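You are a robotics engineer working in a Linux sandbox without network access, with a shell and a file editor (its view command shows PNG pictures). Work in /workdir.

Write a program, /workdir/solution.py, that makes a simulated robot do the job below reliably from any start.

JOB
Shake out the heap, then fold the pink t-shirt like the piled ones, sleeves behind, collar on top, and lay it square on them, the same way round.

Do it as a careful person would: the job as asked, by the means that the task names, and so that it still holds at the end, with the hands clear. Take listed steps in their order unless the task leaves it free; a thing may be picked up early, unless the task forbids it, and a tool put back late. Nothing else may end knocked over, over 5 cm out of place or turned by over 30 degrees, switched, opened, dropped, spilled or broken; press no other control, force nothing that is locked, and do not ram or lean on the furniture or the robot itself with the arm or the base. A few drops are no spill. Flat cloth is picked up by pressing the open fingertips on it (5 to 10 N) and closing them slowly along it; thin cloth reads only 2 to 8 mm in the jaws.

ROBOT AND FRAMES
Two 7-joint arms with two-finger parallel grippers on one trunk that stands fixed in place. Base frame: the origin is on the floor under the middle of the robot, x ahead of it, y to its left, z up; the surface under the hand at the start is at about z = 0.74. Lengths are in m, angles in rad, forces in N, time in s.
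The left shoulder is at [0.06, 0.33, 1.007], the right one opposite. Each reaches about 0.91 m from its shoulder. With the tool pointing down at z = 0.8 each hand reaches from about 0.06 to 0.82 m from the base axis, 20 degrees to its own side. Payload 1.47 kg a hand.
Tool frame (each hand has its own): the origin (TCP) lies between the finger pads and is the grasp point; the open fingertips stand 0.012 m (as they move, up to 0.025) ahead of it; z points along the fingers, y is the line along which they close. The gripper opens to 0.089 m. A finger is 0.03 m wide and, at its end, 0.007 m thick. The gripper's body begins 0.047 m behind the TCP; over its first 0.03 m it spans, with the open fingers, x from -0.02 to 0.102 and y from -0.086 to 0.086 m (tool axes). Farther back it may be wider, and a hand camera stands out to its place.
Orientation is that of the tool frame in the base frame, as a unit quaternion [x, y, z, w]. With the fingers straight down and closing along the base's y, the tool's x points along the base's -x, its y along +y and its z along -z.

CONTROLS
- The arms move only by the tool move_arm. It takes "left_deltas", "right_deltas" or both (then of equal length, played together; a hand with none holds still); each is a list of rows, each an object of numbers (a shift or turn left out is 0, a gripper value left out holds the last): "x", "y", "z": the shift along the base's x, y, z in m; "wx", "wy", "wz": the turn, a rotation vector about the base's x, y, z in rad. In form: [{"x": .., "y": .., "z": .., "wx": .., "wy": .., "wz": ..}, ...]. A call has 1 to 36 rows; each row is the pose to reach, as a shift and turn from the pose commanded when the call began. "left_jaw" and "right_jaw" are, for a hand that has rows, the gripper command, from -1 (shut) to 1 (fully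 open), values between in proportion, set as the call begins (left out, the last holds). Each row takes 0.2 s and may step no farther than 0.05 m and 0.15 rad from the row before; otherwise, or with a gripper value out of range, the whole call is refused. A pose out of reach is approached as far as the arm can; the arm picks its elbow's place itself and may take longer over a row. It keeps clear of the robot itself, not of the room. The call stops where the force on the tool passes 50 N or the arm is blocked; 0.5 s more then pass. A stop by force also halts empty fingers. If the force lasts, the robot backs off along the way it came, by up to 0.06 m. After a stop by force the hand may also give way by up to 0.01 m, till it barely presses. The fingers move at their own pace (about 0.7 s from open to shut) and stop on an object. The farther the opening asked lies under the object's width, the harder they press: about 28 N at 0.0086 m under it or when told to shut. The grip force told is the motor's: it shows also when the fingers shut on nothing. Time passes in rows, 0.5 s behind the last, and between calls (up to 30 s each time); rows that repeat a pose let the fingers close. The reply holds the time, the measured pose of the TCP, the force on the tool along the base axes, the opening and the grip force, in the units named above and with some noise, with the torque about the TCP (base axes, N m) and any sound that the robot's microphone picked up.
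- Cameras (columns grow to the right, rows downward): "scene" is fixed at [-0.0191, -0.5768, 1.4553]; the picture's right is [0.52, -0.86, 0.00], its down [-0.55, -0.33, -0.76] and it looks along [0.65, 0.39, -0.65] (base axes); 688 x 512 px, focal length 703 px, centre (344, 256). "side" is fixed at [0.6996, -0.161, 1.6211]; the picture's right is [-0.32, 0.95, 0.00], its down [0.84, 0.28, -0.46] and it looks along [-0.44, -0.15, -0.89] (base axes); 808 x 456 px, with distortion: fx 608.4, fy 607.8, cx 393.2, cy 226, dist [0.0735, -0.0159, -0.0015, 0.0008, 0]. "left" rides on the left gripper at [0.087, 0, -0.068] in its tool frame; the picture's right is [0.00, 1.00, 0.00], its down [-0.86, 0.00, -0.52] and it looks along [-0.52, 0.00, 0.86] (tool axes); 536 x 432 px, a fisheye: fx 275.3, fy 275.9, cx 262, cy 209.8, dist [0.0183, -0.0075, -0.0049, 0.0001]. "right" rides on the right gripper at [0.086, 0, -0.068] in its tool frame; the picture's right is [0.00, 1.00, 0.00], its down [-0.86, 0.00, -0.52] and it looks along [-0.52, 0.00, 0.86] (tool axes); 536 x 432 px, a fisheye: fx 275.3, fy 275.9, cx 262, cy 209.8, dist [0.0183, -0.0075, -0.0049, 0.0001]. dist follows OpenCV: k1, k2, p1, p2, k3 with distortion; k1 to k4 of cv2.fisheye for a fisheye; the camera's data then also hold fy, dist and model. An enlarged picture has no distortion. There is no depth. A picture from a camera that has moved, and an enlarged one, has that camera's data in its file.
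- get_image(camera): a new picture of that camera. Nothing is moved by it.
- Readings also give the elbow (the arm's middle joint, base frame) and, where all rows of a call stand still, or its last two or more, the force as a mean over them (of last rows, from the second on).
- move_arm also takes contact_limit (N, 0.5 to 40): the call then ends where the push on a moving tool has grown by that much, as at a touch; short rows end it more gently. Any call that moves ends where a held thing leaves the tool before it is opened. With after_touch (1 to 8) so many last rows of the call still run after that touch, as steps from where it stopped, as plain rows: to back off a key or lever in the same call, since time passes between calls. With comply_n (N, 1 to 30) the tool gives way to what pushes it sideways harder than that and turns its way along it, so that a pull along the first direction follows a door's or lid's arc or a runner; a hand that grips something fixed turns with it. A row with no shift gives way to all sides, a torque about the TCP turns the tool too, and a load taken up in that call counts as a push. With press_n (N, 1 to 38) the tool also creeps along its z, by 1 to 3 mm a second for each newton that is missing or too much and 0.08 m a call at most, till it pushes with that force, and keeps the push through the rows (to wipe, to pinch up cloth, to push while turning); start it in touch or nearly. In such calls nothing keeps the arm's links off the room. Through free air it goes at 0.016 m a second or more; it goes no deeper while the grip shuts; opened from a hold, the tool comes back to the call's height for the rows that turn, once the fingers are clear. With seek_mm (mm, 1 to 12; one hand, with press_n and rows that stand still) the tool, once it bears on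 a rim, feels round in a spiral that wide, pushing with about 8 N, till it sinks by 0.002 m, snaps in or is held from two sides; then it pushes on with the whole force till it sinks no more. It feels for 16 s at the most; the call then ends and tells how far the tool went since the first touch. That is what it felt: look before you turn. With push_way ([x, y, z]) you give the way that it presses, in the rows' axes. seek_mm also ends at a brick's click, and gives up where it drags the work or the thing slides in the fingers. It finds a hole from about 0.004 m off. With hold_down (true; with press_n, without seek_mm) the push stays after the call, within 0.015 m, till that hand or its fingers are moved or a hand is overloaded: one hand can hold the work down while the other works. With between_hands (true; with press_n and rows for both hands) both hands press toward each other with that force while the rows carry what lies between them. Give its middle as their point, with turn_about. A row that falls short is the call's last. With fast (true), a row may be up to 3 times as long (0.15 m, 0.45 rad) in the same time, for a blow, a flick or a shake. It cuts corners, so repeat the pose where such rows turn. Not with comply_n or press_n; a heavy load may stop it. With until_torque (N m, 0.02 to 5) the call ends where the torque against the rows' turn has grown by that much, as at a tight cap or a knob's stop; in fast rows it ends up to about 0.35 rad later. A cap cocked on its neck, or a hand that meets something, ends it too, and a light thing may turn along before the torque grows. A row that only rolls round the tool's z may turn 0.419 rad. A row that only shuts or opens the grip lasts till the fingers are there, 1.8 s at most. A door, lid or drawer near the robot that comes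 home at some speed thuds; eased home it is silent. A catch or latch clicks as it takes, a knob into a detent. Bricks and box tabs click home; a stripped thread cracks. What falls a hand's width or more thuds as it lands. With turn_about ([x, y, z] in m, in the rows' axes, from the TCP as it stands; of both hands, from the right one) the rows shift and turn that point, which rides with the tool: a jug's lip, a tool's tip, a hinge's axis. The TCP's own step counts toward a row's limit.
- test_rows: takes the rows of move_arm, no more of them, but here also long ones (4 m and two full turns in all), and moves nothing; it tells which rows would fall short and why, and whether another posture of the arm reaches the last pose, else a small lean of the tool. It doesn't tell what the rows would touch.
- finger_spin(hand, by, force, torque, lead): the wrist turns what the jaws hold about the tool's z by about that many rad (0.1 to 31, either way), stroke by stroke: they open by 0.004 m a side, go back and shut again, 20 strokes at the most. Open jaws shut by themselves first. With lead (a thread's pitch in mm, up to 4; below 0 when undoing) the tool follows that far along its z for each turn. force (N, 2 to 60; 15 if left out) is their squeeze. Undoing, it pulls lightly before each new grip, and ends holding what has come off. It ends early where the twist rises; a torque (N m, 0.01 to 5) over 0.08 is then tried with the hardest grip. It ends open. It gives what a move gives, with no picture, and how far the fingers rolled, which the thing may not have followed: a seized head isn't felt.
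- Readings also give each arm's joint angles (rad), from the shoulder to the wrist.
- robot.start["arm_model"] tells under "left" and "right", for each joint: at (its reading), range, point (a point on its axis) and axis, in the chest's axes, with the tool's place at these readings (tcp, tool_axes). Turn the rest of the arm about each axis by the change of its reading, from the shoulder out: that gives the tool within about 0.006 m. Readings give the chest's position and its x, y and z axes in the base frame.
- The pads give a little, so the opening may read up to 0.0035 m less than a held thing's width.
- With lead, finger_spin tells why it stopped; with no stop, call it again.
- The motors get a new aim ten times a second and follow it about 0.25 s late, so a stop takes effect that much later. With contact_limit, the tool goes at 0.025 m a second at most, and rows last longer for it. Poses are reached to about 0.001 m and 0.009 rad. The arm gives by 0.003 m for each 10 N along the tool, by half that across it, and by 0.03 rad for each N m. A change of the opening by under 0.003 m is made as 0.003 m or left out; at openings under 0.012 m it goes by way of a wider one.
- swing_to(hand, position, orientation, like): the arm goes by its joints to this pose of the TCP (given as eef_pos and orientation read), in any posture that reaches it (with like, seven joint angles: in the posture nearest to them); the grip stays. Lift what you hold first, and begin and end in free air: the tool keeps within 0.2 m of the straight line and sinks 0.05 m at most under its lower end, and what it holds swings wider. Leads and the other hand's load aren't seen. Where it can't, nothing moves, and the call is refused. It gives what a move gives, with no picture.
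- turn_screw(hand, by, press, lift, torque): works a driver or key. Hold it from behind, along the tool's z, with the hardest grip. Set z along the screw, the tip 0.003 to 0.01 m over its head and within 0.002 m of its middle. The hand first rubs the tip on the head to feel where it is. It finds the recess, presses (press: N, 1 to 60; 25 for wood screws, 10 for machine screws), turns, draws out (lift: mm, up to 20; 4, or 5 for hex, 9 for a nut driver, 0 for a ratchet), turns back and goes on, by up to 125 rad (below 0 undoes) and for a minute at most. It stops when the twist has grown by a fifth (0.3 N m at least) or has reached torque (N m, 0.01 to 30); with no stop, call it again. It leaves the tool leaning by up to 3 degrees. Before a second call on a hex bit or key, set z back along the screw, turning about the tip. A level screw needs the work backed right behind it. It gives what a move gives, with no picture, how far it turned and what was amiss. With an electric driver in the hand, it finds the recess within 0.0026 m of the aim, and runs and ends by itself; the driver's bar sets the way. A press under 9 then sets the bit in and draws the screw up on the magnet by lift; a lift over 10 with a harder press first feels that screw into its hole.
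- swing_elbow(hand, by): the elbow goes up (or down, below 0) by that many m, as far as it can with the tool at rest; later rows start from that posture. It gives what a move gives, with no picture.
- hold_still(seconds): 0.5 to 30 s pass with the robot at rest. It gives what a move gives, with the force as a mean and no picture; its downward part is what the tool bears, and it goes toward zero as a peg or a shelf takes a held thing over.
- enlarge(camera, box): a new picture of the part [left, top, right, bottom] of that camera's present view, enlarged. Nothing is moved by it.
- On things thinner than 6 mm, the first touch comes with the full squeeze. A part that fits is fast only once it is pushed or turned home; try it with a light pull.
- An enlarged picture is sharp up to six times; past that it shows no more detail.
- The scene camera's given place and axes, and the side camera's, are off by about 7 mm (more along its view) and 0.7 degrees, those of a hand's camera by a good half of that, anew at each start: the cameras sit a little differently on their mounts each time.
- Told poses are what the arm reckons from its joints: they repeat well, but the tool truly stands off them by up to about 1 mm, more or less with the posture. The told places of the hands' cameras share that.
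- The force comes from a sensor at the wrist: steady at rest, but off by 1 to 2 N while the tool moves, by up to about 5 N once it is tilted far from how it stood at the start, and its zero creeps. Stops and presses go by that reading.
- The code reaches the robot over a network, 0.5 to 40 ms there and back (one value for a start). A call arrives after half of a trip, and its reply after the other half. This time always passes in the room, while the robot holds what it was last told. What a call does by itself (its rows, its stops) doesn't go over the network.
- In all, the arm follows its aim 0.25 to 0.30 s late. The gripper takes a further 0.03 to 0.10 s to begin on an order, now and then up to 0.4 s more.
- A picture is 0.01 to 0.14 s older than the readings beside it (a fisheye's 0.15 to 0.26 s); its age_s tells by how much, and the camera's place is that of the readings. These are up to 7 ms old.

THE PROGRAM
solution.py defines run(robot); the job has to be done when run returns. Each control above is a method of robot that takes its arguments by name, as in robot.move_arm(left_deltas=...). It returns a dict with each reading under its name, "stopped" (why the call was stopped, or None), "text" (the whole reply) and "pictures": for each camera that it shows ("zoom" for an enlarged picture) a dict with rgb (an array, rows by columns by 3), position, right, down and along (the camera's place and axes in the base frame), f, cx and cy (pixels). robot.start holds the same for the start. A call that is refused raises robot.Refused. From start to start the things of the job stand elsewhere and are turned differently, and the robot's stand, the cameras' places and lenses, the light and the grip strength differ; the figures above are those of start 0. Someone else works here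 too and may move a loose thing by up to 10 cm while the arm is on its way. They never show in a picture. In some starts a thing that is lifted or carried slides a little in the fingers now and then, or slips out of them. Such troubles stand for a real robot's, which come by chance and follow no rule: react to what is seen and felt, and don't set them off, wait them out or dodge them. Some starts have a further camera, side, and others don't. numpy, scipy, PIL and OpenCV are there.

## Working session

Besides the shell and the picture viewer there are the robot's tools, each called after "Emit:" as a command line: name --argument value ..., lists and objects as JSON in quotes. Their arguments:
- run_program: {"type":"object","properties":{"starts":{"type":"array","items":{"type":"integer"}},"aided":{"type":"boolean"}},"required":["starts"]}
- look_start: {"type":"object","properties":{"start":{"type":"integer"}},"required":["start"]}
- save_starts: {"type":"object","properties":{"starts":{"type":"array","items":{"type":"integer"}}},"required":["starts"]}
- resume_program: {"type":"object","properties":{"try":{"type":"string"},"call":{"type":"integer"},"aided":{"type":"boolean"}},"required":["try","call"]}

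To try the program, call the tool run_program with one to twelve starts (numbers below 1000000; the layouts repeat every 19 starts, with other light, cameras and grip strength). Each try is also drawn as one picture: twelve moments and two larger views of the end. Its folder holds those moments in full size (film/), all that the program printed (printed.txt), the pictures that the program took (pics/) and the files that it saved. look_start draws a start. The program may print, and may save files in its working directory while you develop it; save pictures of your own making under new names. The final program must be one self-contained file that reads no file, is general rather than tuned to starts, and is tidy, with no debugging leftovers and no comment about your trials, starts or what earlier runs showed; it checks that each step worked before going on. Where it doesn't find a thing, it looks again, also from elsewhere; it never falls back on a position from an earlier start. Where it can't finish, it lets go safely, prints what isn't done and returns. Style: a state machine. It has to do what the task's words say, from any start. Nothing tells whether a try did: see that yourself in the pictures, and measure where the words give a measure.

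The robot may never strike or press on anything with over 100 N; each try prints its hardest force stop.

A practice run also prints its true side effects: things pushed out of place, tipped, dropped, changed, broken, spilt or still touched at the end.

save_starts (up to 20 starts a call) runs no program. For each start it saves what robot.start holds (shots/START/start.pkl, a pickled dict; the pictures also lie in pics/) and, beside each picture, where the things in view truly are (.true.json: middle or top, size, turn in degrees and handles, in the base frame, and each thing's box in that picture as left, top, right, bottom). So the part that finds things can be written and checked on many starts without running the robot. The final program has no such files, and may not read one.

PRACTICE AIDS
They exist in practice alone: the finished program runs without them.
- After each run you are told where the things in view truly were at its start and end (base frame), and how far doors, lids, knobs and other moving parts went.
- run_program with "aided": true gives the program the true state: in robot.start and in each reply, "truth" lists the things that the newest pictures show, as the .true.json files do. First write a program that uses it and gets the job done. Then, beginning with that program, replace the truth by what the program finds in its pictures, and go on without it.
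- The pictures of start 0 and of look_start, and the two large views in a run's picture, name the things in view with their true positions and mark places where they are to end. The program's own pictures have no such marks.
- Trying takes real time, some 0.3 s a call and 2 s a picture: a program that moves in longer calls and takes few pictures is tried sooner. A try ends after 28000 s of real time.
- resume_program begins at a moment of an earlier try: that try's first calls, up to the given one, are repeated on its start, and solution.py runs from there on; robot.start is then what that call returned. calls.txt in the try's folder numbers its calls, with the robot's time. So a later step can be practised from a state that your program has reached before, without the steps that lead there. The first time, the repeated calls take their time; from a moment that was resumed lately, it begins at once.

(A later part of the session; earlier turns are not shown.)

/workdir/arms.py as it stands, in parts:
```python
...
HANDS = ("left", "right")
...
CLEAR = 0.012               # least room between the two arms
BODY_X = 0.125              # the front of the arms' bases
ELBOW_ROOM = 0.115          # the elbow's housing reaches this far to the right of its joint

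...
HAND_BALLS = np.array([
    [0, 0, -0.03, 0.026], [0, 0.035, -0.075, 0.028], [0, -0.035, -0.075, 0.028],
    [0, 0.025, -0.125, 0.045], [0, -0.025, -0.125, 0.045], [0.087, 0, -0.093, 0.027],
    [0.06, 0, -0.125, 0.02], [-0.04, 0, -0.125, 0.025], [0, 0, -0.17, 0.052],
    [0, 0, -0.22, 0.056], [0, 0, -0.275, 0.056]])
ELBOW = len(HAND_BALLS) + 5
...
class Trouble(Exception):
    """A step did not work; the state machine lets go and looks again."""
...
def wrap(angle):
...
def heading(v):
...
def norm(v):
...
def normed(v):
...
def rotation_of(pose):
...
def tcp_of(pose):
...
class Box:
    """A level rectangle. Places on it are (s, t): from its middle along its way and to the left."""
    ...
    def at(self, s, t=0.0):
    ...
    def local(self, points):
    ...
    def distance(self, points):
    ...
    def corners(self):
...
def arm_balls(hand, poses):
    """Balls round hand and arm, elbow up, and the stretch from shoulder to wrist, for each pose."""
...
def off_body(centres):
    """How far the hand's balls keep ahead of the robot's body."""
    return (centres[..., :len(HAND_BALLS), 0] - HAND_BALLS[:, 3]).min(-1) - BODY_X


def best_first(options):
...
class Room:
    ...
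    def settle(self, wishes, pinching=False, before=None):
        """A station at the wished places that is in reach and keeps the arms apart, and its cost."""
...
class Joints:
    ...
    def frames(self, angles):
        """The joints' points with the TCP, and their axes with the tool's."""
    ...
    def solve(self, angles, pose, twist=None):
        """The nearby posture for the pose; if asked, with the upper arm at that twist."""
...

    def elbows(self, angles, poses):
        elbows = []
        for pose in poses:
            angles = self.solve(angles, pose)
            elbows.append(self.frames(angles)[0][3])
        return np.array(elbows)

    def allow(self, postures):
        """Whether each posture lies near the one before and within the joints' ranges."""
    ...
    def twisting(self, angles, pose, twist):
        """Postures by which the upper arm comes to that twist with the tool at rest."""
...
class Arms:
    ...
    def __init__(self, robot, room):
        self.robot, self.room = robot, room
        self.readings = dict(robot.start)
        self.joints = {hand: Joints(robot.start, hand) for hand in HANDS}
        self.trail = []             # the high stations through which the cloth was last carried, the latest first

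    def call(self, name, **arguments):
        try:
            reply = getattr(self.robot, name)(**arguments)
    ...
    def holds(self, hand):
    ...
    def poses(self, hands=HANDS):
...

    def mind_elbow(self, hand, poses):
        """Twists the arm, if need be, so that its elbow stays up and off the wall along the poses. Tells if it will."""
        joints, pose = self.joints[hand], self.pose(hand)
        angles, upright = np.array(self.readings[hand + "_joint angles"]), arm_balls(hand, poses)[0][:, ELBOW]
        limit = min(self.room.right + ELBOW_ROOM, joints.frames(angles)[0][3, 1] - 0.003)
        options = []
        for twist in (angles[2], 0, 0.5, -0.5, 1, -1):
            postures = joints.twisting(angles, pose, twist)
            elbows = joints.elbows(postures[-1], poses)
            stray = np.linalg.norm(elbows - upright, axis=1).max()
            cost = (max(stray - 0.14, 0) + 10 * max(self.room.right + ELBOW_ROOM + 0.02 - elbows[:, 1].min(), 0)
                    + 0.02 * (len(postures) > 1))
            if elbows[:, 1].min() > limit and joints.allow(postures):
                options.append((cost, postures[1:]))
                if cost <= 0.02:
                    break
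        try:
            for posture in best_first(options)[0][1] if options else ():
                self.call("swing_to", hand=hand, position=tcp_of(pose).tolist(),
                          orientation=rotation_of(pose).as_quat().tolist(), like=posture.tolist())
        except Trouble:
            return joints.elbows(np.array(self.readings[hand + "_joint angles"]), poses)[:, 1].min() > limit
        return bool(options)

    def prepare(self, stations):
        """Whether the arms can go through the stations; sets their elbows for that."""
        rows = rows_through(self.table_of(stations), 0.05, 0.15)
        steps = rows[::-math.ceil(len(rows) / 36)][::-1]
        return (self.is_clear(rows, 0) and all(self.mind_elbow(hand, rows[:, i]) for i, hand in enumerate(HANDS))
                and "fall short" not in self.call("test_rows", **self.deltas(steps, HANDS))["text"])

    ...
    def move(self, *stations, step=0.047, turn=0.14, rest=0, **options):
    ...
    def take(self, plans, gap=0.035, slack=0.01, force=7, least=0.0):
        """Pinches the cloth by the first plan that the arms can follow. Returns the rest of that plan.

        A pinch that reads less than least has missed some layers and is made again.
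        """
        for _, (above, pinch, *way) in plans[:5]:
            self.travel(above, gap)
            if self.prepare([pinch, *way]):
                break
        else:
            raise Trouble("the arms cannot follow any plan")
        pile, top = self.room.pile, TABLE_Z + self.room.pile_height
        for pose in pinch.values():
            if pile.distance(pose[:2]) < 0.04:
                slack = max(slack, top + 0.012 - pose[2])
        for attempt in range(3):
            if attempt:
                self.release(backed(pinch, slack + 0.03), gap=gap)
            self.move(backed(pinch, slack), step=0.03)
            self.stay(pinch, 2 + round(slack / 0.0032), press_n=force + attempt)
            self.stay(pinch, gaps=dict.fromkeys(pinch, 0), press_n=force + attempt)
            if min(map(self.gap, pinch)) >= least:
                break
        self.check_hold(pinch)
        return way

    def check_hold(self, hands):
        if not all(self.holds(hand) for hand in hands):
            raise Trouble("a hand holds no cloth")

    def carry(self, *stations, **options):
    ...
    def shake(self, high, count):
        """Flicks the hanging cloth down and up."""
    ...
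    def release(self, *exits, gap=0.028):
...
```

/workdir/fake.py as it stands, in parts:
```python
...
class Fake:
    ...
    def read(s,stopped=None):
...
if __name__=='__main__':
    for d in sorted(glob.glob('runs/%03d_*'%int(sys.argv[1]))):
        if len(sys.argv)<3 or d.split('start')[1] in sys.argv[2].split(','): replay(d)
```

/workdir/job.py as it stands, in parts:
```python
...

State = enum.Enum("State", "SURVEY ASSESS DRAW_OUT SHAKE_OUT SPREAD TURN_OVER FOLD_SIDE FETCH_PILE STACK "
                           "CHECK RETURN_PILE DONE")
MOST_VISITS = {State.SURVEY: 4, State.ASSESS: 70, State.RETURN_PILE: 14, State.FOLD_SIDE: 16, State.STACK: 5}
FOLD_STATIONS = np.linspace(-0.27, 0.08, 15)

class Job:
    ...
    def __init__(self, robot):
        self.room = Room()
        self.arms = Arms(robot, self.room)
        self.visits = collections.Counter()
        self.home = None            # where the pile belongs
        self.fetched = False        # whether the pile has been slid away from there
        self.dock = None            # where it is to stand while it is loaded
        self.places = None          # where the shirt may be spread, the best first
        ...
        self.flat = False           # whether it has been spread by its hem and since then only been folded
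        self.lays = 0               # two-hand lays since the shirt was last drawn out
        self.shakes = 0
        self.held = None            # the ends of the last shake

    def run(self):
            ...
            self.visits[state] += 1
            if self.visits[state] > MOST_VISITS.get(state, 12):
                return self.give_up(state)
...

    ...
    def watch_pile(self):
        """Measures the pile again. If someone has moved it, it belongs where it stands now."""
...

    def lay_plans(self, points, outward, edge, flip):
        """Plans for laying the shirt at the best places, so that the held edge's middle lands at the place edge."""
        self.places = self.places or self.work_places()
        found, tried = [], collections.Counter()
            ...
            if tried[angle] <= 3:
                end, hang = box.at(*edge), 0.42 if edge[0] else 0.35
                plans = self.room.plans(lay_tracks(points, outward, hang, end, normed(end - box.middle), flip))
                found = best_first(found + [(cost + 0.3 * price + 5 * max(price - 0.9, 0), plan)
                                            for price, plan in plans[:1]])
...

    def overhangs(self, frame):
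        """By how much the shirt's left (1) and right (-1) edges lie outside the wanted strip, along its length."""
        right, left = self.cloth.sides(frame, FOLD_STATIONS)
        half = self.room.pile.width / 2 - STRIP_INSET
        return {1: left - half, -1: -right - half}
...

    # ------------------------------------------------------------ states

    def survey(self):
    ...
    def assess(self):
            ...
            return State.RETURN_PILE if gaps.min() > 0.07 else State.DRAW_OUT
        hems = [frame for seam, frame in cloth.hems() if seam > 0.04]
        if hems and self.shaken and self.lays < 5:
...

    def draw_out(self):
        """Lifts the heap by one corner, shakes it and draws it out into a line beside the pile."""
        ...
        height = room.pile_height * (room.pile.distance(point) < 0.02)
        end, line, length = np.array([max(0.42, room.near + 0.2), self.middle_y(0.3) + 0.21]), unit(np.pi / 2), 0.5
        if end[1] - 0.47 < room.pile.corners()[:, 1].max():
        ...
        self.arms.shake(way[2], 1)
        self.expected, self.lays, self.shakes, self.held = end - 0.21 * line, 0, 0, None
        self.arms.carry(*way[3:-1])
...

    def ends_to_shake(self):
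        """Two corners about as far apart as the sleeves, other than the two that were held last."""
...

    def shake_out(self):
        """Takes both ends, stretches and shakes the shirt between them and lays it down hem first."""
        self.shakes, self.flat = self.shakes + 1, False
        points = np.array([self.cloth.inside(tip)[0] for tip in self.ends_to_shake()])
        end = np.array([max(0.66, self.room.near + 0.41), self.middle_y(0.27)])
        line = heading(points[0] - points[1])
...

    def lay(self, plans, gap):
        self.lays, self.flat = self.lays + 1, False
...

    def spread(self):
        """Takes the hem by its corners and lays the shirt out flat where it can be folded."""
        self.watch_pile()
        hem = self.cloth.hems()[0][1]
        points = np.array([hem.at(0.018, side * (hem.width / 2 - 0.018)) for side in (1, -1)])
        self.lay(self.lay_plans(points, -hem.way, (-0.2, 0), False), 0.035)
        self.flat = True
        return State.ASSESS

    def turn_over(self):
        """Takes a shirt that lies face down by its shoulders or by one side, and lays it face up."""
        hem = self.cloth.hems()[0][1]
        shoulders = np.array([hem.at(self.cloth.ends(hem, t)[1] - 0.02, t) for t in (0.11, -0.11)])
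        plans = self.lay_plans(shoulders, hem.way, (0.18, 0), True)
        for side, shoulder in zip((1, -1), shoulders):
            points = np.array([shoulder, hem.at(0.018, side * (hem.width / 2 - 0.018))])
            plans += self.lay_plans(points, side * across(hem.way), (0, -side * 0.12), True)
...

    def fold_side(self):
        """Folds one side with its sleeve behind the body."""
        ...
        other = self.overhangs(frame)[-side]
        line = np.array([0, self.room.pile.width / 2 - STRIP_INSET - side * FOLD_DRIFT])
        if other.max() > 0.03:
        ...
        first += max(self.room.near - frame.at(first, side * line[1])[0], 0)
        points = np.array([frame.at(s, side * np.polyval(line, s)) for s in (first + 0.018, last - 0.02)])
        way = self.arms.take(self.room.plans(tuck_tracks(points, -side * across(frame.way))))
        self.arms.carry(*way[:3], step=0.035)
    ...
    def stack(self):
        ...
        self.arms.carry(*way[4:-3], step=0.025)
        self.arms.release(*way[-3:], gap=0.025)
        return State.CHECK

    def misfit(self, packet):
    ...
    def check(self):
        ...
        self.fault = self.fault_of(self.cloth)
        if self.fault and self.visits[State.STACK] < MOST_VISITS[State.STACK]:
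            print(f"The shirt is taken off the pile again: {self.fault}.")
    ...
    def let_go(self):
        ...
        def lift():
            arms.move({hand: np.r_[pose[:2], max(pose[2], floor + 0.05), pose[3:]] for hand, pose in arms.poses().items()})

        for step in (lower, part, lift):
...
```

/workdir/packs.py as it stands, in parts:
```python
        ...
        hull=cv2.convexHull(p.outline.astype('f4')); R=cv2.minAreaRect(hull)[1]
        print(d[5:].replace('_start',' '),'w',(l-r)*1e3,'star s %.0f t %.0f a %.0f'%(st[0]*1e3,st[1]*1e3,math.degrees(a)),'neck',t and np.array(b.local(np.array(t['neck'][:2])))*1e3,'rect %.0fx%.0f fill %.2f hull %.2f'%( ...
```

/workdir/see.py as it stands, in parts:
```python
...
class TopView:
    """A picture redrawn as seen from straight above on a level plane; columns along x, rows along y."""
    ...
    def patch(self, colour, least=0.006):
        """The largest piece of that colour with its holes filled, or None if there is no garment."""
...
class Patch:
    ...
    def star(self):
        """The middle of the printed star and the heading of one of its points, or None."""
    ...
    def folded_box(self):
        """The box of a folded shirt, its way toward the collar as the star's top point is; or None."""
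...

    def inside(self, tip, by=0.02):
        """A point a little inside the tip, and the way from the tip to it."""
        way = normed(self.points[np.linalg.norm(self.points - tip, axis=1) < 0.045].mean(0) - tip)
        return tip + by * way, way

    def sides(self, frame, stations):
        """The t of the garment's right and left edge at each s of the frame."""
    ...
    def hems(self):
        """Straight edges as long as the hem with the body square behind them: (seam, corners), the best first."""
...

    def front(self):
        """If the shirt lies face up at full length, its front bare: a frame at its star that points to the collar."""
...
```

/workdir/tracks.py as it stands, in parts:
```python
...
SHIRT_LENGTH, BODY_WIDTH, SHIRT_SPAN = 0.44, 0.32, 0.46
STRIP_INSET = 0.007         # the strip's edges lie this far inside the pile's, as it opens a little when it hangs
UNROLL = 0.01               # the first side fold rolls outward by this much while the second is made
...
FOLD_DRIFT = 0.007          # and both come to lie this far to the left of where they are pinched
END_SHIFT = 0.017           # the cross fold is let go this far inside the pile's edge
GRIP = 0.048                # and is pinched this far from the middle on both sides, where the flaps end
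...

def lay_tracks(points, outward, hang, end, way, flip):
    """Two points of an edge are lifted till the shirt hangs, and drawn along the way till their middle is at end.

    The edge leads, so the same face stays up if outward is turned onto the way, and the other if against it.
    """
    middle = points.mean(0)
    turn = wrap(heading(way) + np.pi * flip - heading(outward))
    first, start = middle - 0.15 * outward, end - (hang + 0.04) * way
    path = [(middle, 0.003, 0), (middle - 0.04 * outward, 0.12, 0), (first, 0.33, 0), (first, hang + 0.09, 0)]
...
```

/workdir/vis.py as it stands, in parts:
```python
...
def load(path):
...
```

```bash
cd /workdir && python - <<'EOF'
import re
s=open('arms.py').read()
s=s.replace('''BODY_X = 0.125              # the front of the arms' bases
''','''BODY_X, BODY_Z = 0.125, 1.07              # the front and the top of the arms' bases
''')
s=s.replace('''    """How far the hand's balls keep ahead of the robot's body."""
    return (centres[..., :len(HAND_BALLS), 0] - HAND_BALLS[:, 3]).min(-1) - BODY_X
''','''    """How far the hand's balls keep off the robot's body."""
    beyond = np.maximum(centres[..., :len(HAND_BALLS), ::2] - [BODY_X, BODY_Z], 0)
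    return (np.linalg.norm(beyond, axis=-1) - HAND_BALLS[:, 3]).min(-1)
''')
s=s.replace('''    def elbows(self, angles, poses):
        elbows = []
        for pose in poses:
            angles = self.solve(angles, pose)
            elbows.append(self.frames(angles)[0][3])
        return np.array(elbows)
''','''    def following(self, angles, poses):
        """The postures along the poses."""
        return np.array([*itertools.accumulate(poses, self.solve, initial=angles)][1:])

    def elbows(self, postures):
        return np.array([self.frames(angles)[0][3] for angles in postures])
''')
a=s.index('    def mind_elbow'); b=s.index('    def prepare')
s=s[:a]+'''    def elbow_cost(self, hand, angles, poses):
        """How far the elbow leaves the upright along the poses and nears the wall, from the posture on."""
        joints, wall = self.joints[hand], self.room.right + ELBOW_ROOM
        postures = joints.following(angles, poses)
        elbows = joints.elbows(postures)
        stray = np.linalg.norm(elbows - arm_balls(hand, poses)[0][:, ELBOW], axis=1).max()
        if elbows[:, 1].min() < min(wall + 0.01, self.readings[hand + "_elbow"][1] - 0.003):
            return np.inf
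        return (max(stray - 0.13, 0) + 5 * max(wall + 0.04 - elbows[:, 1].min(), 0)
                + 0.05 * max(np.abs(postures[:, 2]).max() - 1.2, 0))

    def mind_elbow(self, hand, poses):
        """Twists the arm, if need be, so that its elbow stays up and off the wall along the poses. Tells if it will."""
        joints, pose = self.joints[hand], self.pose(hand)
        angles, upright = np.array(self.readings[hand + "_joint angles"]), arm_balls(hand, pose[None])[0][0, ELBOW]
        options = [(self.elbow_cost(hand, angles, poses) - 0.02, [])]
        for twist in (0, 0.5, -0.5, 1, -1, math.copysign(2.7, angles[2])):
            if best_first(options)[0][0] <= 0:
                break
            postures = joints.twisting(angles, pose, twist)
            elbows = joints.elbows(postures)
            strays = np.linalg.norm(elbows - upright, axis=1)
            if (joints.allow(postures) and strays.max() < max(strays[0] + 0.02, 0.17)
                    and elbows[:, 1].min() > min(self.room.right + ELBOW_ROOM + 0.02, elbows[0, 1] - 0.003)):
                options.append((self.elbow_cost(hand, postures[-1], poses), postures[1:]))
        cost, postures = best_first(options)[0]
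        try:
            for posture in postures:
                self.call("swing_to", hand=hand, position=tcp_of(pose).tolist(),
                          orientation=rotation_of(pose).as_quat().tolist(), like=posture.tolist())
        except Trouble:
            cost = self.elbow_cost(hand, np.array(self.readings[hand + "_joint angles"]), poses)
        return cost < np.inf

'''+s[b:]
s=s.replace('''        self.check_hold(pinch)
        return way

    def check_hold(self, hands):
        if not all(self.holds(hand) for hand in hands):
            raise Trouble("a hand holds no cloth")
''','''        self.misses += 1
        self.check_hold(pinch)
        self.misses = 0
        return way

    def check_hold(self, hands):
        if not all(self.holds(hand) for hand in hands):
            raise Trouble("a hand holds no cloth")
''')
s=s.replace('''the latest first

    def call''','''the latest first
        self.misses = 0             # pinches that have come up empty since the last good one

    def call''')
open('arms.py','w').write(s)

s=open('tracks.py').read()
a=s.index('STRIP_INSET ='); b=s.index('END_SHIFT =')
s=s[:a]+'''STRIP_EDGE = (0.0115, -0.0085)            # the strip's edges off the pile's, as a line in s: it opens as it hangs
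UNROLL = 0.012              # the first side fold rolls outward by this much while the second is made
SECOND_FOLD = (-0.015, 0.002)             # the second is pinched off the wanted edge by this line in s
FOLD_DRIFT = 0.003          # and both come to lie this far to the left of where they are pinched
'''+s[b:]
s=s.replace('def lay_tracks(points, outward, hang, end, way, flip):','def lay_tracks(points, outward, end, way):')
s=s.replace('''    """Two points of an edge are lifted till the shirt hangs, and drawn along the way till their middle is at end.

    The edge leads, so the same face stays up if outward is turned onto the way, and the other if against it.
    """
    middle = points.mean(0)
    turn = wrap(heading(way) + np.pi * flip - heading(outward))
''','''    """Two points of the hem are lifted till the shirt hangs, and drawn along the way till their middle is at end.

    The hem leads, so the same face stays up as outward is turned onto the way.
    """
    middle, hang, turn = points.mean(0), SHIRT_LENGTH - 0.02, wrap(heading(way) - heading(outward))
''')
open('tracks.py','w').write(s)

s=open('job.py').read()
s=s.replace('''State = enum.Enum("State", "SURVEY ASSESS DRAW_OUT SHAKE_OUT SPREAD TURN_OVER FOLD_SIDE FETCH_PILE STACK "
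                           "CHECK RETURN_PILE DONE")
MOST_VISITS = {State.SURVEY: 4, State.ASSESS: 70, State.RETURN_PILE: 14, State.FOLD_SIDE: 16, State.STACK: 5}
''','''State = enum.Enum("State", "SURVEY ASSESS DRAW_OUT SHAKE_OUT SPREAD FOLD_SIDE FETCH_PILE STACK CHECK RETURN_PILE DONE")
MOST_VISITS = {State.SURVEY: 4, State.ASSESS: 100, State.SHAKE_OUT: 35, State.STACK: 8}
MOST_PACKETS = 5            # so many times the shirt may be folded onto the pile till it lies neatly
''')
s=s.replace('MOST_VISITS.get(state, 12)','MOST_VISITS.get(state, 20)')
s=s.replace('''        self.lays = 0               # two-hand lays since the shirt was last drawn out
        self.shakes = 0
''','''        self.shakes = 0             # shakes since the shirt was last drawn out
        self.spreads = 0            # spreads since it was last shaken
        self.packets = 0            # how often it has been folded onto the pile
''')
s=s.replace('''    def lay_plans(self, points, outward, edge, flip):
        """Plans for laying the shirt at the best places, so that the held edge's middle lands at the place edge."""
''','''    def lay_plans(self, points, outward):
        """Plans for laying the shirt at the best places, held at those points of its hem."""
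''')
s=s.replace('''                end, hang = box.at(*edge), 0.42 if edge[0] else 0.35
                plans = self.room.plans(lay_tracks(points, outward, hang, end, normed(end - box.middle), flip))
''','''                plans = self.room.plans(lay_tracks(points, outward, box.at(-0.2), -box.way))
''')
s=s.replace('''    def overhangs(self, frame):''','''    def strip_edge(self):
        """The t at which the strip's left edge is wanted, as a line in s."""
        return np.add(STRIP_EDGE, [0, self.room.pile.width / 2])

    def overhangs(self, frame):''')
s=s.replace("half = self.room.pile.width / 2 - STRIP_INSET","half = np.polyval(self.strip_edge(), FOLD_STATIONS)")
s=s.replace("line = np.array([0, self.room.pile.width / 2 - STRIP_INSET - side * FOLD_DRIFT])","line = self.strip_edge() - [0, side * FOLD_DRIFT]")
s=s.replace('''        points = np.array([frame.at(s, side * np.polyval(line, s)) for s in (first + 0.018, last - 0.02)])
''','''        inset = 0.021 + 0.008 * min(self.arms.misses, 3)
        points = np.array([frame.at(s, side * np.polyval(line, s)) for s in (first + inset, last - inset)])
''')
s=s.replace('''    # ------------------------------------------------------------ states
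''','''    def grip_near(self, wish):
        """The nearest point to the wish where both fingers find cloth on one level; farther in after a miss."""
        room, cloth, pile = self.room, self.cloth, self.room.pile
        top = Box(pile.middle, pile.way, pile.length - 0.04, pile.width - 0.04)
        astride = (pile.distance(cloth.points) < 0.042) & (top.distance(cloth.points) > 0)
        shallow = cloth.depth[cloth.mask] < 0.004 + 0.008 * min(self.arms.misses, 3)
        poor = astride | shallow | (cloth.points[:, 0] < room.near + 0.012)
        return cloth.points[np.argmin(np.linalg.norm(cloth.points - wish, axis=1) + poor)]

    def corner_to_lift(self):
        """The left sleeve, if it can be told: drawn out by that, the shirt comes to lie face up. Else a far corner."""
        cloth, hem = self.cloth, self.cloth.hem()
        box = cloth.folded_box() if self.flat else None
        if self.arms.misses > 2 or not (self.shaken and (hem or box)):
            tips = cloth.tips()
            return tips[self.arms.misses // 3 % len(tips)]
        far = hem.at(0.29, 0.3 if cloth.star() else -0.3) if hem else box.at(box.length / 2 + 0.1, 0.3)
        return cloth.outline[np.argmin(np.linalg.norm(cloth.outline - far, axis=1))]

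    def ends_to_shake(self):
        """Two corners about as far apart as the sleeves, other than the two that were held last."""
        tips = self.cloth.tips()[:5]
        pairs = [np.array(pair) for pair in itertools.combinations(tips, 2) if norm(pair[0] - pair[1]) > 0.33]
        if self.held is not None:
            pairs = [pair for pair in pairs
                     if np.linalg.norm(pair[:, None] - self.held, axis=2).min(1).max() > 0.1]
        return max(pairs, key=lambda pair: norm(pair[0] - pair[1]), default=None)

    def middle_y(self, half):
        """The y nearest to the robot's middle with half a width of free table on both sides."""
        return min(max(self.room.pile.corners()[:, 1].max() + half, 0), self.room.left - 0.27)

    # ------------------------------------------------------------ states
''')
a=s.index('        hems = [frame for seam'); b=s.index('        end, line, length = np.array([max(0.42')
s=s[:a]+'''        hem = cloth.hem()
        if hem and self.shaken:
            face_down = cloth.star() is None and np.ptp(hem.local(cloth.points)[0]) > 0.41
            if face_down and self.flat:
                return State.DRAW_OUT
            if self.spreads < 3:
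                return State.SPREAD
        if self.shakes < 3 and self.visits[State.DRAW_OUT] and self.ends_to_shake() is not None:
            return State.SHAKE_OUT
        return State.DRAW_OUT

    def draw_out(self):
        """Lifts the heap by one corner, shakes it and draws it out into a line beside the pile."""
        room, tip = self.room, self.corner_to_lift()
        inward = self.cloth.inward(tip)
        point = self.grip_near(tip + 0.02 * inward)
        height = room.pile_height * (room.pile.distance(point) < 0.02)
'''+s[b:]
s=s.replace('''self.expected, self.lays, self.shakes, self.held = end - 0.21 * line, 0, 0, None''','''self.expected, self.shakes, self.held = end - 0.21 * line, 0, None''')
a=s.index('    def ends_to_shake(self):',s.index('def draw_out')); b=s.index('    def shake_out')
s=s[:a]+s[b:]
s=s.replace('''        self.shakes, self.flat = self.shakes + 1, False
        points = np.array([self.cloth.inside(tip)[0] for tip in self.ends_to_shake()])
''','''        self.shakes, self.spreads, self.flat = self.shakes + 1, 0, False
        points = np.array([self.grip_near(tip + 0.02 * self.cloth.inward(tip)) for tip in self.ends_to_shake()])
''')
a=s.index('    def lay(self'); b=s.index('    def fold_side')
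s=s[:a]+'''    def spread(self):
        """Takes the hem by its corners, shakes the shirt and lays it out flat where it can be folded."""
        self.spreads, self.flat = self.spreads + 1, False
        self.watch_pile()
        hem = self.cloth.hem()
        points = np.array([self.grip_near(hem.at(0.018, side * (hem.width / 2 - 0.018))) for side in (1, -1)])
        way = self.arms.take(self.lay_plans(points, -hem.way))
        self.expected = np.mean([way[-4][hand][:2] for hand in HANDS], axis=0)
        self.arms.carry(*way[:3])
        self.arms.shake(way[2], 1)
        self.arms.carry(*way[3:-1])
        self.arms.release(way[-1])
        self.flat, self.held = True, None
        return State.ASSESS

'''+s[b:]
s=s.replace('''        self.arms.release(*way[-3:], gap=0.025)
        return State.CHECK''','''        self.arms.release(*way[-3:], gap=0.025)
        self.packets += 1
        return State.CHECK''')
s=s.replace("if self.fault and self.visits[State.STACK] < MOST_VISITS[State.STACK]:","if self.fault and self.packets < MOST_PACKETS:")
s=s.replace('''            arms.move({hand: np.r_[pose[:2], max(pose[2], floor + 0.05), pose[3:]] for hand, pose in arms.poses().items()})
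''','''            low = {hand: np.r_[pose[:2], floor + 0.05, pose[3:]] for hand, pose in arms.poses().items()
                   if pose[2] < floor + 0.04}
            if low:
                arms.move(self.room.settle(low)[0])
''')
open('job.py','w').write(s)

s=open('see.py').read()
s=s.replace('''    def inside(self, tip, by=0.02):
        """A point a little inside the tip, and the way from the tip to it."""
        way = normed(self.points[np.linalg.norm(self.points - tip, axis=1) < 0.045].mean(0) - tip)
        return tip + by * way, way
''','''    def inward(self, tip):
        """The way from the tip into the garment."""
        return normed(self.points[np.linalg.norm(self.points - tip, axis=1) < 0.045].mean(0) - tip)
''')
s=s.replace('''    def front(self):''','''    def hem(self):
        """A frame at the middle of the hem that points into the shirt, if a stitched one lies straight; or None."""
        return next((frame for seam, frame in self.hems() if seam > 0.04), None)

    def front(self):''')
open('see.py','w').write(s)
EOF
(OMP_NUM_THREADS=1 timeout 560 python fake.py 44 > /tmp/f44.txt 2>&1 &) ; OMP_NUM_THREADS=1 timeout 560 python fake.py 46 140,147,136,138,142,146,148; sleep 100; cat /tmp/f44.txt
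```

```text
046_start136 cpu 61 swings 10 short 0 swivel R 0.7 L 0.6 J3 R 1.3 L 0.9 wall 0.40 surv draw shak spre fold fold fetc stac <STACK: no pink shirt is seen whole> fetc stac END
046_start138 cpu 54 swings 9 short 0 swivel R 0.6 L 0.5 J3 R 1.1 L 1.1 wall 0.19 surv draw shak shak draw shak shak spre fold fold fold fold draw chec END
046_start140 cpu 22 swings 15 short 0 swivel R 0.7 L 0.5 J3 R 1.3 L 0.8 wall 0.20 surv draw shak shak spre fold fold fetc stac chec <The pink t-shirt lies folded on the pile.>
046_start142 cpu 47 swings 8 short 0 swivel R 1.1 L 0.7 J3 R 1.3 L 0.6 wall 0.19 surv draw shak shak spre fold fold fetc stac chec <The pink t-shirt lies folded on the pile.>
046_start146 cpu 57 swings 12 short 0 swivel R 0.6 L 0.8 J3 R 1.0 L 1.3 wall 0.52 surv draw shak draw shak shak shak draw shak shak shak spre draw shak shak shak spre fold fold fetc stac chec <The shirt is taken off the pile again: it does not fit the pile's edge> draw END
046_start147 cpu 34 swings 6 short 0 swivel R 0.5 L 0.6 J3 R 1.2 L 1.0 wall 0.16 surv draw shak shak spre fold fold fold fold END
046_start148 cpu 31 swings 9 short 0 swivel R 0.7 L 0.6 J3 R 1.2 L 1.2 wall 0.52 surv draw shak shak shak draw shak shak spre spre spre fold fold fetc stac chec retu chec <The pink t-shirt lies folded on the pile.>
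044_start114 cpu 42 swings 5 short 0 swivel R 0.5 L 0.6 J3 R 1.2 L 0.9 wall 0.50 surv draw shak shak draw shak shak spre fold fold fetc stac chec retu chec <The pink t-shirt lies folded on the pile.>
044_start115 cpu 19 swings 10 short 0 swivel R 0.7 L 0.7 J3 R 1.2 L 1.1 wall 0.64 surv draw shak shak spre fold fold fold fold draw END
044_start116 cpu 34 swings 15 short 0 swivel R 0.8 L 0.6 J3 R 1.3 L 1.2 wall 0.15 surv draw shak shak spre fold fold fetc stac chec retu chec <The pink t-shirt lies folded on the pile.>
044_start117 cpu 50 swings 17 short 0 swivel R 0.9 L 0.7 J3 R 1.3 L 1.2 wall 0.44 surv draw shak shak spre fold fold fold fold draw draw END
044_start118 cpu 47 swings 4 short 0 swivel R 1.1 L 0.3 J3 R 0.5 L 0.5 wall 0.27 surv draw shak spre fold fold fetc stac chec retu chec <The pink t-shirt lies folded on the pile.>
044_start122 cpu 28 swings 9 short 0 swivel R 0.9 L 0.6 J3 R 1.5 L 0.9 wall 0.22 surv draw shak shak spre fold fold fetc stac chec retu chec <The pink t-shirt lies folded on the pile.>
044_start124 cpu 28 swings 2 short 0 swivel R 0.8 L 0.6 J3 R 1.4 L 0.7 wall 0.52 surv draw shak shak spre fold fold fetc stac chec <The shirt is taken off the pile again: it does not fit the pile's edge> draw END
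044_start125 cpu 27 swings 6 short 0 swivel R 0.6 L 0.6 J3 R 1.0 L 1.3 wall 0.54 surv draw shak draw shak shak shak draw shak shak spre draw spre END
044_start126 cpu 25 swings 4 short 0 swivel R 0.6 L 0.6 J3 R 1.1 L 0.5 wall 0.52 surv draw shak shak spre fold fold fetc stac chec retu chec <The shirt is taken off the pile again: it does not fit the pile's edge> draw END
044_start130 cpu 22 swings 7 short 0 swivel R 0.6 L 0.5 J3 R 1.3 L 0.7 wall 0.53 surv draw shak spre shak spre fold fold fetc stac chec <The shirt is taken off the pile again: it does not fit the pile's edge> draw END
044_start131 cpu 1 swings 0 short 0 swivel R 0.5 L 0.2 J3 R 0.5 L 0.2 wall 0.13 surv <SURVEY: the table's left edge is not seen> surv <SURVEY: the table's left edge is not seen> surv <SURVEY: the table's right edge is not seen> surv <SURVEY: the arms block each other's way> <Not done: SURVEY failed too often. The pink t-shirt does not lie neatl>
044_start132 cpu 26 swings 7 short 0 swivel R 0.7 L 0.5 J3 R 1.1 L 0.8 wall 0.21 surv draw shak draw shak shak spre fold fold fetc stac chec retu chec <The pink t-shirt lies folded on the pile.>
```

```bash
cd /workdir && python summ.py 44 | cut -c1-260; python summ.py 46 | cut -c1-330; head -30 runs/044_start131/log.txt | cut -c1-200; ls runs/044_start131/pics/*.png | head
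```

```text
114(0) t=373.2 surv0 draw17 shak31 shak47 draw63 shak77 shak93 spre109 ~ ~ fold128 fold141 fetc154 ~ ~ stac169 ~ ~ ~ chec186 ~ ~ retu191 chec201 <The pink t-shirt lies folded on the pile.>
115(1) t=285.7 surv0 draw20 shak34 shak50 spre66 fold83 fold96 fetc109 stac123 ~ ~ ~ ~ chec141 retu144 chec155 <The pink t-shirt lies folded on the pile.>
116(2) t=271.2 surv0 ~ ~ draw19 shak33 shak49 ~ ~ spre67 ~ ~ fold86 fold99 fetc112 stac125 chec139 retu142 ~ ~ chec154 <The pink t-shirt lies folded on the pile.>
117(3) t=293.4 surv0 draw17 shak31 shak47 spre63 ~ ~ ~ fold83 fold96 fetc109 ~ ~ stac124 chec138 <CHECK: stopped in row 1 (right hand): the arm was blocked (arm near the robot's body);> <ASSESS: stopped in row 1 (right hand): the arm was blocked (arm near the 
118(4) t=241.4 surv0 ~ ~ draw19 shak33 spre49 fold66 fold79 fetc92 stac105 ~ ~ chec121 retu124 chec134 <The pink t-shirt lies folded on the pile.>
122(8) t=287.7 surv0 ~ ~ draw19 shak33 shak49 spre65 fold82 fold95 fetc108 stac121 chec139 retu142 ~ ~ ~ chec155 <The pink t-shirt lies folded on the pile.>
124(10) t=289.6 surv0 draw20 shak34 shak50 spre66 fold83 fold96 fetc109 ~ ~ ~ stac126 chec140 ~ retu144 ~ ~ chec157 <The pink t-shirt lies folded on the pile.>
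125(11) t=356.0 surv0 draw20 shak34 <SHAKE_OUT: a hand holds no cloth> draw49 shak63 shak79 shak95 ~ ~ ~ draw114 shak128 shak144 spre160 turn177 <TURN_OVER: the arms cannot follow any plan> turn190 <ASSESS: the arms block each other's way> <ASSESS: the arms bl
126(12) t=312.6 surv0 draw20 shak34 shak50 spre66 fold83 fold96 fetc109 stac123 ~ ~ ~ ~ chec149 ~ ~ retu154 ~ chec166 ~ ~ <Not done: the pink t-shirt lies on the pile, but its collar does not show in the middle>
130(16) t=313.1 surv0 draw20 shak34 spre50 ~ shak68 ~ spre85 ~ fold103 fold116 fetc129 ~ ~ ~ stac146 chec160 retu163 chec174 <Not done: the pink t-shirt lies on the pile, but it does not fit the pile's edges.>
131(17) t=359.7 surv0 draw20 shak34 shak50 shak66 draw82 shak96 spre112 fold129 fold142 fetc155 stac169 ~ ~ ~ chec186 ~ ~ retu191 chec201 <The pink t-shirt lies folded on the pile.>
132(18) t=326.7 surv0 ~ draw18 shak32 draw48 shak62 shak78 spre94 fold111 fold124 fetc137 stac150 chec164 retu167 chec177 <The pink t-shirt lies folded on the pile.>
134(1) t=867.9 surv0 draw20 shak34 draw50 shak64 shak80 spre96 fold113 fold126 fetc139 ~ ~ ~ ~ ~ stac158 chec177 <The shirt is taken off the pile again: forced.> draw180 retu194 ~ shak212 shak228 ~ ~ shak246 spre262 turn279 draw293 shak307 shak323 shak339 draw355 shak369 ~ ~ shak387 spre403 fold420 fold433 ~ fetc447 ~ ~ ~ ~ stac
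136(3) t=239.2 surv0 draw17 shak31 spre47 ~ ~ ~ fold67 fold80 fetc93 <FETCH_PILE: the arms block each other's way> fetc109 ~ ~ <FETCH_PILE: the arms block each other's way> fetc119 <FETCH_PILE: the arms block each other's way> fetc127 <FETCH_PILE: the arms block each other's way> fetc135 <FETCH_PILE: the arms block each other's 
138(5) t=354.5 surv0 ~ ~ draw19 shak33 shak49 draw65 shak79 shak95 spre111 fold128 fold141 fetc154 stac168 chec187 ~ ~ retu192 chec203 <Not done: the pink t-shirt lies on the pile, but it does not fit the pile's edges.>
139(6) t=736.0 surv0 ~ ~ ~ draw20 shak34 ~ ~ ~ shak53 spre69 ~ turn87 turn101 spre115 ~ ~ shak134 draw150 shak168 ~ ~ ~ shak187 spre203 ~ turn221 turn235 shak249 draw265 shak283 shak299 shak315 ~ ~ draw333 shak351 draw367 shak381 ~ ~ ~ shak400 <Not done: SHAKE_OUT failed too often. The pink t-shirt does not lie neatly on the pil
140(7) t=252.7 surv0 ~ draw18 shak32 shak48 spre64 fold81 fold94 fetc107 ~ ~ ~ stac113 <STACK: stopped in row 3 (right hand): the arm was blocked (forearm on something outside> <While letting go: stopped in row 1 (right hand): the arm was blocked (forearm on someth> ~ chec138 <CHECK: the arms block each other's way> chec143 <CHE
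141(8) t=258.4 surv0 ~ ~ draw19 <DRAW_OUT: a hand holds no cloth> draw30 <DRAW_OUT: a hand holds no cloth> draw41 shak55 shak71 spre87 fold104 fold117 ~ ~ <FOLD_SIDE: a hand holds no cloth> <While letting go: the way is not clear> fold130 <FOLD_SIDE: a hand holds no cloth> <While letting go: the way is not clear> fold141 <FOLD_S
142(9) t=229.6 surv0 ~ draw18 shak32 shak48 spre64 fold81 fold94 fetc107 stac110 chec124 ~ ~ ~ ~ ~ <The pink t-shirt lies folded on the pile.>
144(11) t=461.0 surv0 draw20 shak34 spre50 spre67 spre84 spre101 spre118 shak135 shak151 draw167 shak181 shak197 spre213 ~ turn231 ~ ~ ~ spre248 turn265 CRASH
145(12) t=903.8 surv0 draw20 shak34 shak50 spre66 ~ ~ fold85 fold98 fetc111 stac125 chec144 ~ ~ retu149 chec160 <The shirt is taken off the pile again: forced.> draw163 shak177 ~ ~ shak195 turn211 spre225 ~ ~ spre244 shak261 draw277 shak291 shak307 ~ ~ spre325 turn342 turn356 <TURN_OVER: stopped in row 9 (left hand): the held th
146(13) t=602.3 surv0 draw20 shak34 draw50 shak64 shak80 shak96 draw112 shak126 shak142 shak158 spre174 ~ ~ turn193 draw207 shak221 shak237 spre253 ~ ~ fold272 fold285 fetc298 stac312 chec326 ~ retu330 chec341 <Not done: the pink t-shirt lies on the pile, but it does not fit the pile's edges.>
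147(14) t=247.8 surv0 ~ draw18 shak32 shak48 spre64 fold81 fold94 fetc107 ~ ~ ~ stac113 <STACK: stopped in row 4 (right hand): the arm was blocked; the commanded pose is now th> <ASSESS: stopped in row 2 (right hand): the arm was blocked (forearm on something outsid> chec136 <CHECK: the arms block each other's way> <ASSESS: the 
148(15) t=416.3 surv0 draw20 shak34 shak50 shak66 draw82 shak96 shak112 spre128 spre145 ~ ~ spre164 fold181 fold194 fetc207 ~ ~ ~ stac224 chec238 retu241 chec252 <The pink t-shirt lies folded on the pile.>
== survey [0] t=0.0
  [2 t=3.5] l[0.359 0.401 1.05 ] [-0. -0.  0.] F[-0.  0.  0.] g0.0888 | r[ 0.4   -0.464  1.2  ] [ 0.3 -0.  -0. ] F[0. 0. 0.] g0.0 E [-0.27  1.28] 
  [5 t=4.9] l[0.36  0.4   1.051] [ 0.  0. -0.] F[ 0. -0. -0.] g0.0888 | r[ 0.4   -0.602  1.2  ] [ 0.4  0.  -0. ] F[ 0.  0. -0.] g0.0 E [-0.32  1.3 ] 
  [8 t=6.6] l[0.4   0.299 1.2  ] [ 0.3 -0.  -0. ] F[-0.  0. -0.] g0.0 | r[ 0.359 -0.46   1.05 ] [-0. -0. -0.] F[ 0.  0. -0.] g0.0 E [-0.27  1.29] 
  [11 t=8.7] l[0.36  0.401 1.05 ] [-0.  0. -0.] F[-0.  0. -0.] g0.0 | r[ 0.498 -0.643  0.892] [ 0.   0.  -0.6] F[-0.  0. -0.] g0.0 E [-0.41  1.27] 
  [12 t=10.8] r[ 0.499 -0.644  0.829] [-0.   0.  -0.6] F[-0. -0. -0.] g0.0 E [-0.42  1.26] 
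  [13 t=13.7] r[ 0.498 -0.644  0.78 ] [-0.   0.  -0.6] F[-0. -0.  0.] g0.0 E [-0.44  1.25] stopped in row 6 (right hand): the force on the tool changed by as much as was asked; the 
  [14 t=15.0] r[ 0.498 -0.643  0.891] [ 0.  -0.  -0.6] F[ 0. -0.  0.] g0.0 E [-0.41  1.27] 
  [16 t=16.5] l[0.36  0.4   1.049] [-0.  0. -0.] F[-0.  0.  0.] g0.0 | r[ 0.436 -0.643  1.078] [0.3 0.  0. ] F[-0.  0. -0.] g0.0888 E [-0.34  1.3 ] 
LOOK 1 pile (0.495,-0.641,-9,0.219x0.181) ([0.499, -0.637, 0.771], -11.0)
room [ 0.235 -0.994  0.283  0.04 ]
  [19 t=19.3] l[0.36  0.4   1.051] [ 0. -0. -0.] F[-0.  0. -0.] g0.0 | r[ 0.482 -0.323  1.198] [ 0.3 -0.   0. ] F[ 0.  0. -0.] g0.0888 E [-0.27  1.3 ] 
LOOK 2 [20] at [ 0.537 -0.334] area 0.035 hems [] front None None {'lies_open': 0.24, 'top_z': 0.813}
== draw_out [20] t=19.3
  [22 t=21.2] l[0.36 0.4  1.05] [0. 0. 0.] F[-0.  0. -0.] g0.0 | r[ 0.614 -0.428  0.835] [-0.   0.   0.7] F[1. 0. 1.] g0.0352 E [-0.41  1.25] 
  [24 t=22.5] r[ 0.612 -0.429  0.771] [-0.   0.   0.7] F[-0. -0.  0.] g0.0352 E [-0.42  1.23] 
  [25 t=25.2] r[ 0.613 -0.429  0.743] [-0.   0.   0.7] F[-1.  0.  7.] g0.036 E [-0.42  1.22] 
  [26 t=27.3] r[ 0.613 -0.429  0.744] [ 0.  -0.   0.7] F[0. 0. 7.] g0.004 E [-0.42  1.22] 
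  [27 t=31.2] r[ 0.491 -0.32   1.295] [0.2 0.  0.7] F[-0.  0. -1.] g0.004 E [-0.33  1.3 ] 
  [28 t=32.7] r[ 0.492 -0.32   1.301] [ 0.2 -0.   0.7] F[ 0.  0. -1.] g0.004 E [-0.33  1.3 ] 
  [29 t=37.4] r[0.435 0.209 0.756] [-0.   0.   0.7] F[-0.  0. -0.] g0.004 E [-0.17  1.13] 
  [30 t=39.1] r[0.434 0.209 0.755] [0.  0.  0.7] F[0. 0. 0.] g0.0281 E [-0.17  1.13] 
  [31 t=40.2] r[0.436 0.21  0.842] [0.  0.  0.7] F[-0.  0.  0.] g0.0281 E [-0.18  1.16] 
  [33 t=42.2] l[0.361 0.4   1.05 ] [-0. -0. -0.] F[ 0.  0. -0.] g0.0 | r[0.373 0.    1.198] [ 0.2  0.  -0. ] F[-0.  0.  0.] g0.0888 E [-0.29  1.3 ] 
LOOK 3 [34] at [0.442 0.003] area 0.053 hems [] front None None {'lies_open': 0.35, 'top_z': 0.798}
== shake_out [34] t=42.2
  [36 t=44.8] l[0.435 0.214 0.833] [ 0.   0.  -0.2] F[-0.  0.  0.] g0.0348 | r[ 0.378 -0.152  0.833] [ 0.  -0.  -0.2] F[0. 1. 0.] g0.0352 E [-0.3  1.3] 
  [38 t=46.0] l[0.437 0.215 0.762] [ 0.  -0.  -0.2] F[ 0.  0. -0.] g0.0348 | r[ 0.377 -0.153  0.762] [-0.  -0.  -0.2] F[ 0. -0.  0.] g0.0352 E [-0.31  1.3 ] 
  [39 t=48.1] l[0.438 0.214 0.744] [ 0.  -0.  -0.2] F[-2. -0.  7.] g0.0352 | r[ 0.379 -0.152  0.741] [ 0.   0.  -0.2] F[-2.  1.  7.] g0.036 E [-0.31  1.29] 
  [40 t=49.2] l[0.439 0.214 0.745] [ 0.  -0.  -0.2] F[ 0. -1.  6.] g0.0048 | r[ 0.379 -0.151  0.742] [ 0.   0.  -0.2] F[-1.  1.  8.] g0.0029 E [-0.31  1.29] 
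runs/044_start131/pics/000_left.png
runs/044_start131/pics/000_right.png
runs/044_start131/pics/000_scene.png
runs/044_start131/pics/000_side.png
runs/044_start131/pics/003_right.png
runs/044_start131/pics/006_right.png
runs/044_start131/pics/010_left.png
runs/044_start131/pics/020_zoom.png
runs/044_start131/pics/023_zoom.png
runs/044_start131/pics/040_zoom.png
```

```bash
cd /workdir && cat > strips.py <<'EOF'
import sys,glob,pickle,re
from job import *
np.set_printoptions(precision=0,suppress=True,linewidth=220)
# strips.py RUNS : strip edges before stacking, and the packet that came of it
for run in sys.argv[1:]:
  for d in sorted(glob.glob('runs/%03d_*'%int(run))):
    F=sorted(glob.glob(d+'/top_*pink_*.jpg'))
    for i,f in enumerate(F):
        if 'pink_stack' in f and i+1<len(F) and 'check' in F[i+1]:
            c,mid,h,t=pickle.load(open(f[:f.index('_pink')]+'.pkl','rb')); v=TopView(c,mid,0.42,h); p=v.patch(v.pink); fr=p.front()
            if fr is None: continue
            r,l=p.sides(fr,FOLD_STATIONS); half=np.polyval(STRIP_EDGE,FOLD_STATIONS)+0.0945
            f=F[i+1]; c,mid,h,t=pickle.load(open(f[:f.index('_pink')]+'.pkl','rb')); v=TopView(c,mid,0.2,h); q=v.patch(v.pink); b=q.folded_box()
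            print(d[5:].replace('_start',' '),'L',(l-half)[::2]*1e3,'R',(-r-half)[::2]*1e3,'max %.0f %.0f sum %.0f'%((l-half).max()*1e3,(-r-half).max()*1e3,(l-r-2*half).max()*1e3),end=' ')
            if b is None: print('no star'); continue
            r,l=q.sides(b,np.linspace(-0.095,0.085,5)); print('-> w',(l-r)*1e3,'t %.0f'%(b.local(q.star()[0])[1]*1e3),'fill %.2f'%(q.area/b.length/b.width))
EOF
python strips.py 44 46 2>&1 | sed 's/\. / /g; s/\.\]/]/g'
```

```text
044 114 L [ 5  6  5  4  5  7 11 12] R [ -5  -5  -5  -6  -7  -9 -10 -13] max 13 -5 sum 2 -> w [159 167 179 186 179] t -11 fill 0.89
044 115 L [ 4  3  2  2  3  8 19 25] R [ -3  -2  -2  -2  -4  -7 -10 -11] max 25 -1 sum 14 -> w [165 176 184 194 193] t -10 fill 0.88
044 116 L [ 8 12 12 12 12 14 19 21] R [-0 -0  0  1  2  3  2 -1] max 21 3 sum 22 -> w [172 187 198 206 204] t -14 fill 0.84
044 117 L [ 9 13 13 12 12 13 17 24] R [-10  -7  -8  -8  -7  -7  -7  -8] max 24 -7 sum 15 -> w [189 197 209 227 233] t -15 fill 0.86
044 118 L [ 0 -1 -1 -0  2  4 11 18] R [ 2  2  2  3  3  1 -1 -2] max 18 4 sum 17 -> w [165 176 192 204 201] t -7 fill 0.85
044 122 L [-1  0  0 -1 -4 -4 -4 -6] R [-6 -5 -8 -9 -9 -7 -5 -5] max 1 -5 sum -5 -> w [148 161 170 180 176] t 2 fill 0.86
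044 124 L [12 11  9  9  9  9  9  9] R [-8 -6 -8 -9 -8 -5 -3 -1] max 12 -1 sum 8 -> w [164 176 194 210 206] t -8 fill 0.83
044 126 L [ 6  5  4  5  6  9 13 19] R [-6 -4 -5 -6 -5 -6 -6 -8] max 19 -4 sum 11 -> w [160 173 184 196 194] t -12 fill 0.85
044 130 L [ 7  6  7  6  7  9 13 16] R [-3 -6 -5 -6 -5 -5 -4 -6] max 17 -3 sum 13 -> w [167 179 195 213 219] t -7 fill 0.83
044 131 L [ 0  2  3  2  3  6 12 17] R [-6 -7 -6 -5 -6 -7 -6 -7] max 17 -5 sum 10 -> w [162 174 188 206 194] t -5 fill 0.85
044 132 L [1 2 2 1 2 3 6 6] R [ 1  5  3  3  2  0  1 -3] max 6 5 sum 7 -> w [162 179 194 204 198] t -8 fill 0.86
046 134 L [6 4 4 4 3 2 3 5] R [ -1   3   2   1  -1  -4  -7 -14] max 6 3 sum 7 -> w [163 181 195 203 206] t -7 fill 0.86
046 134 L [ -7 -10 -10 -11 -12 -13 -12 -11] R [19 19 18 16 15 18 19 18] max -7 20 sum 11 -> w [160 182 201 219 211] t 18 fill 0.82
046 138 L [-15 -15 -18 -23 -23 -22 -20 -17] R [24 20 18 16 13  8  2 -3] max -15 24 sum 9 -> w [150 173 192 210 192] t 8 fill 0.83
046 142 L [-17 -17 -17 -20 -21 -18 -12  -4] R [17 18 18 16 13  8  5 -0] max -4 20 sum 3 -> w [158 163 174 188 188] t 9 fill 0.83
046 145 L [ -7  -8  -6  -9 -10  -6  -3   1] R [18 15 15 15 13 11  8  3] max 1 18 sum 11 -> w [162 174 186 197 194] t -0 fill 0.86
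046 146 L [  5   4   3  -0  -5  -9 -11 -10] R [13 12  9  6  4  9 14 15] max 5 15 sum 18 -> w [162 180 199 212 203] t 9 fill 0.82
046 148 L [-19 -18 -18 -21 -23 -20 -15  -7] R [14 18 17 14 11  6  5 -2] max -7 18 sum -0 -> w [152 167 183 198 189] t 16 fill 0.84
```

```bash
cd /workdir && python tops.py 44 114,115,118,122,124,126,131,132 -1: 330 4
```

```text
(no output)
```

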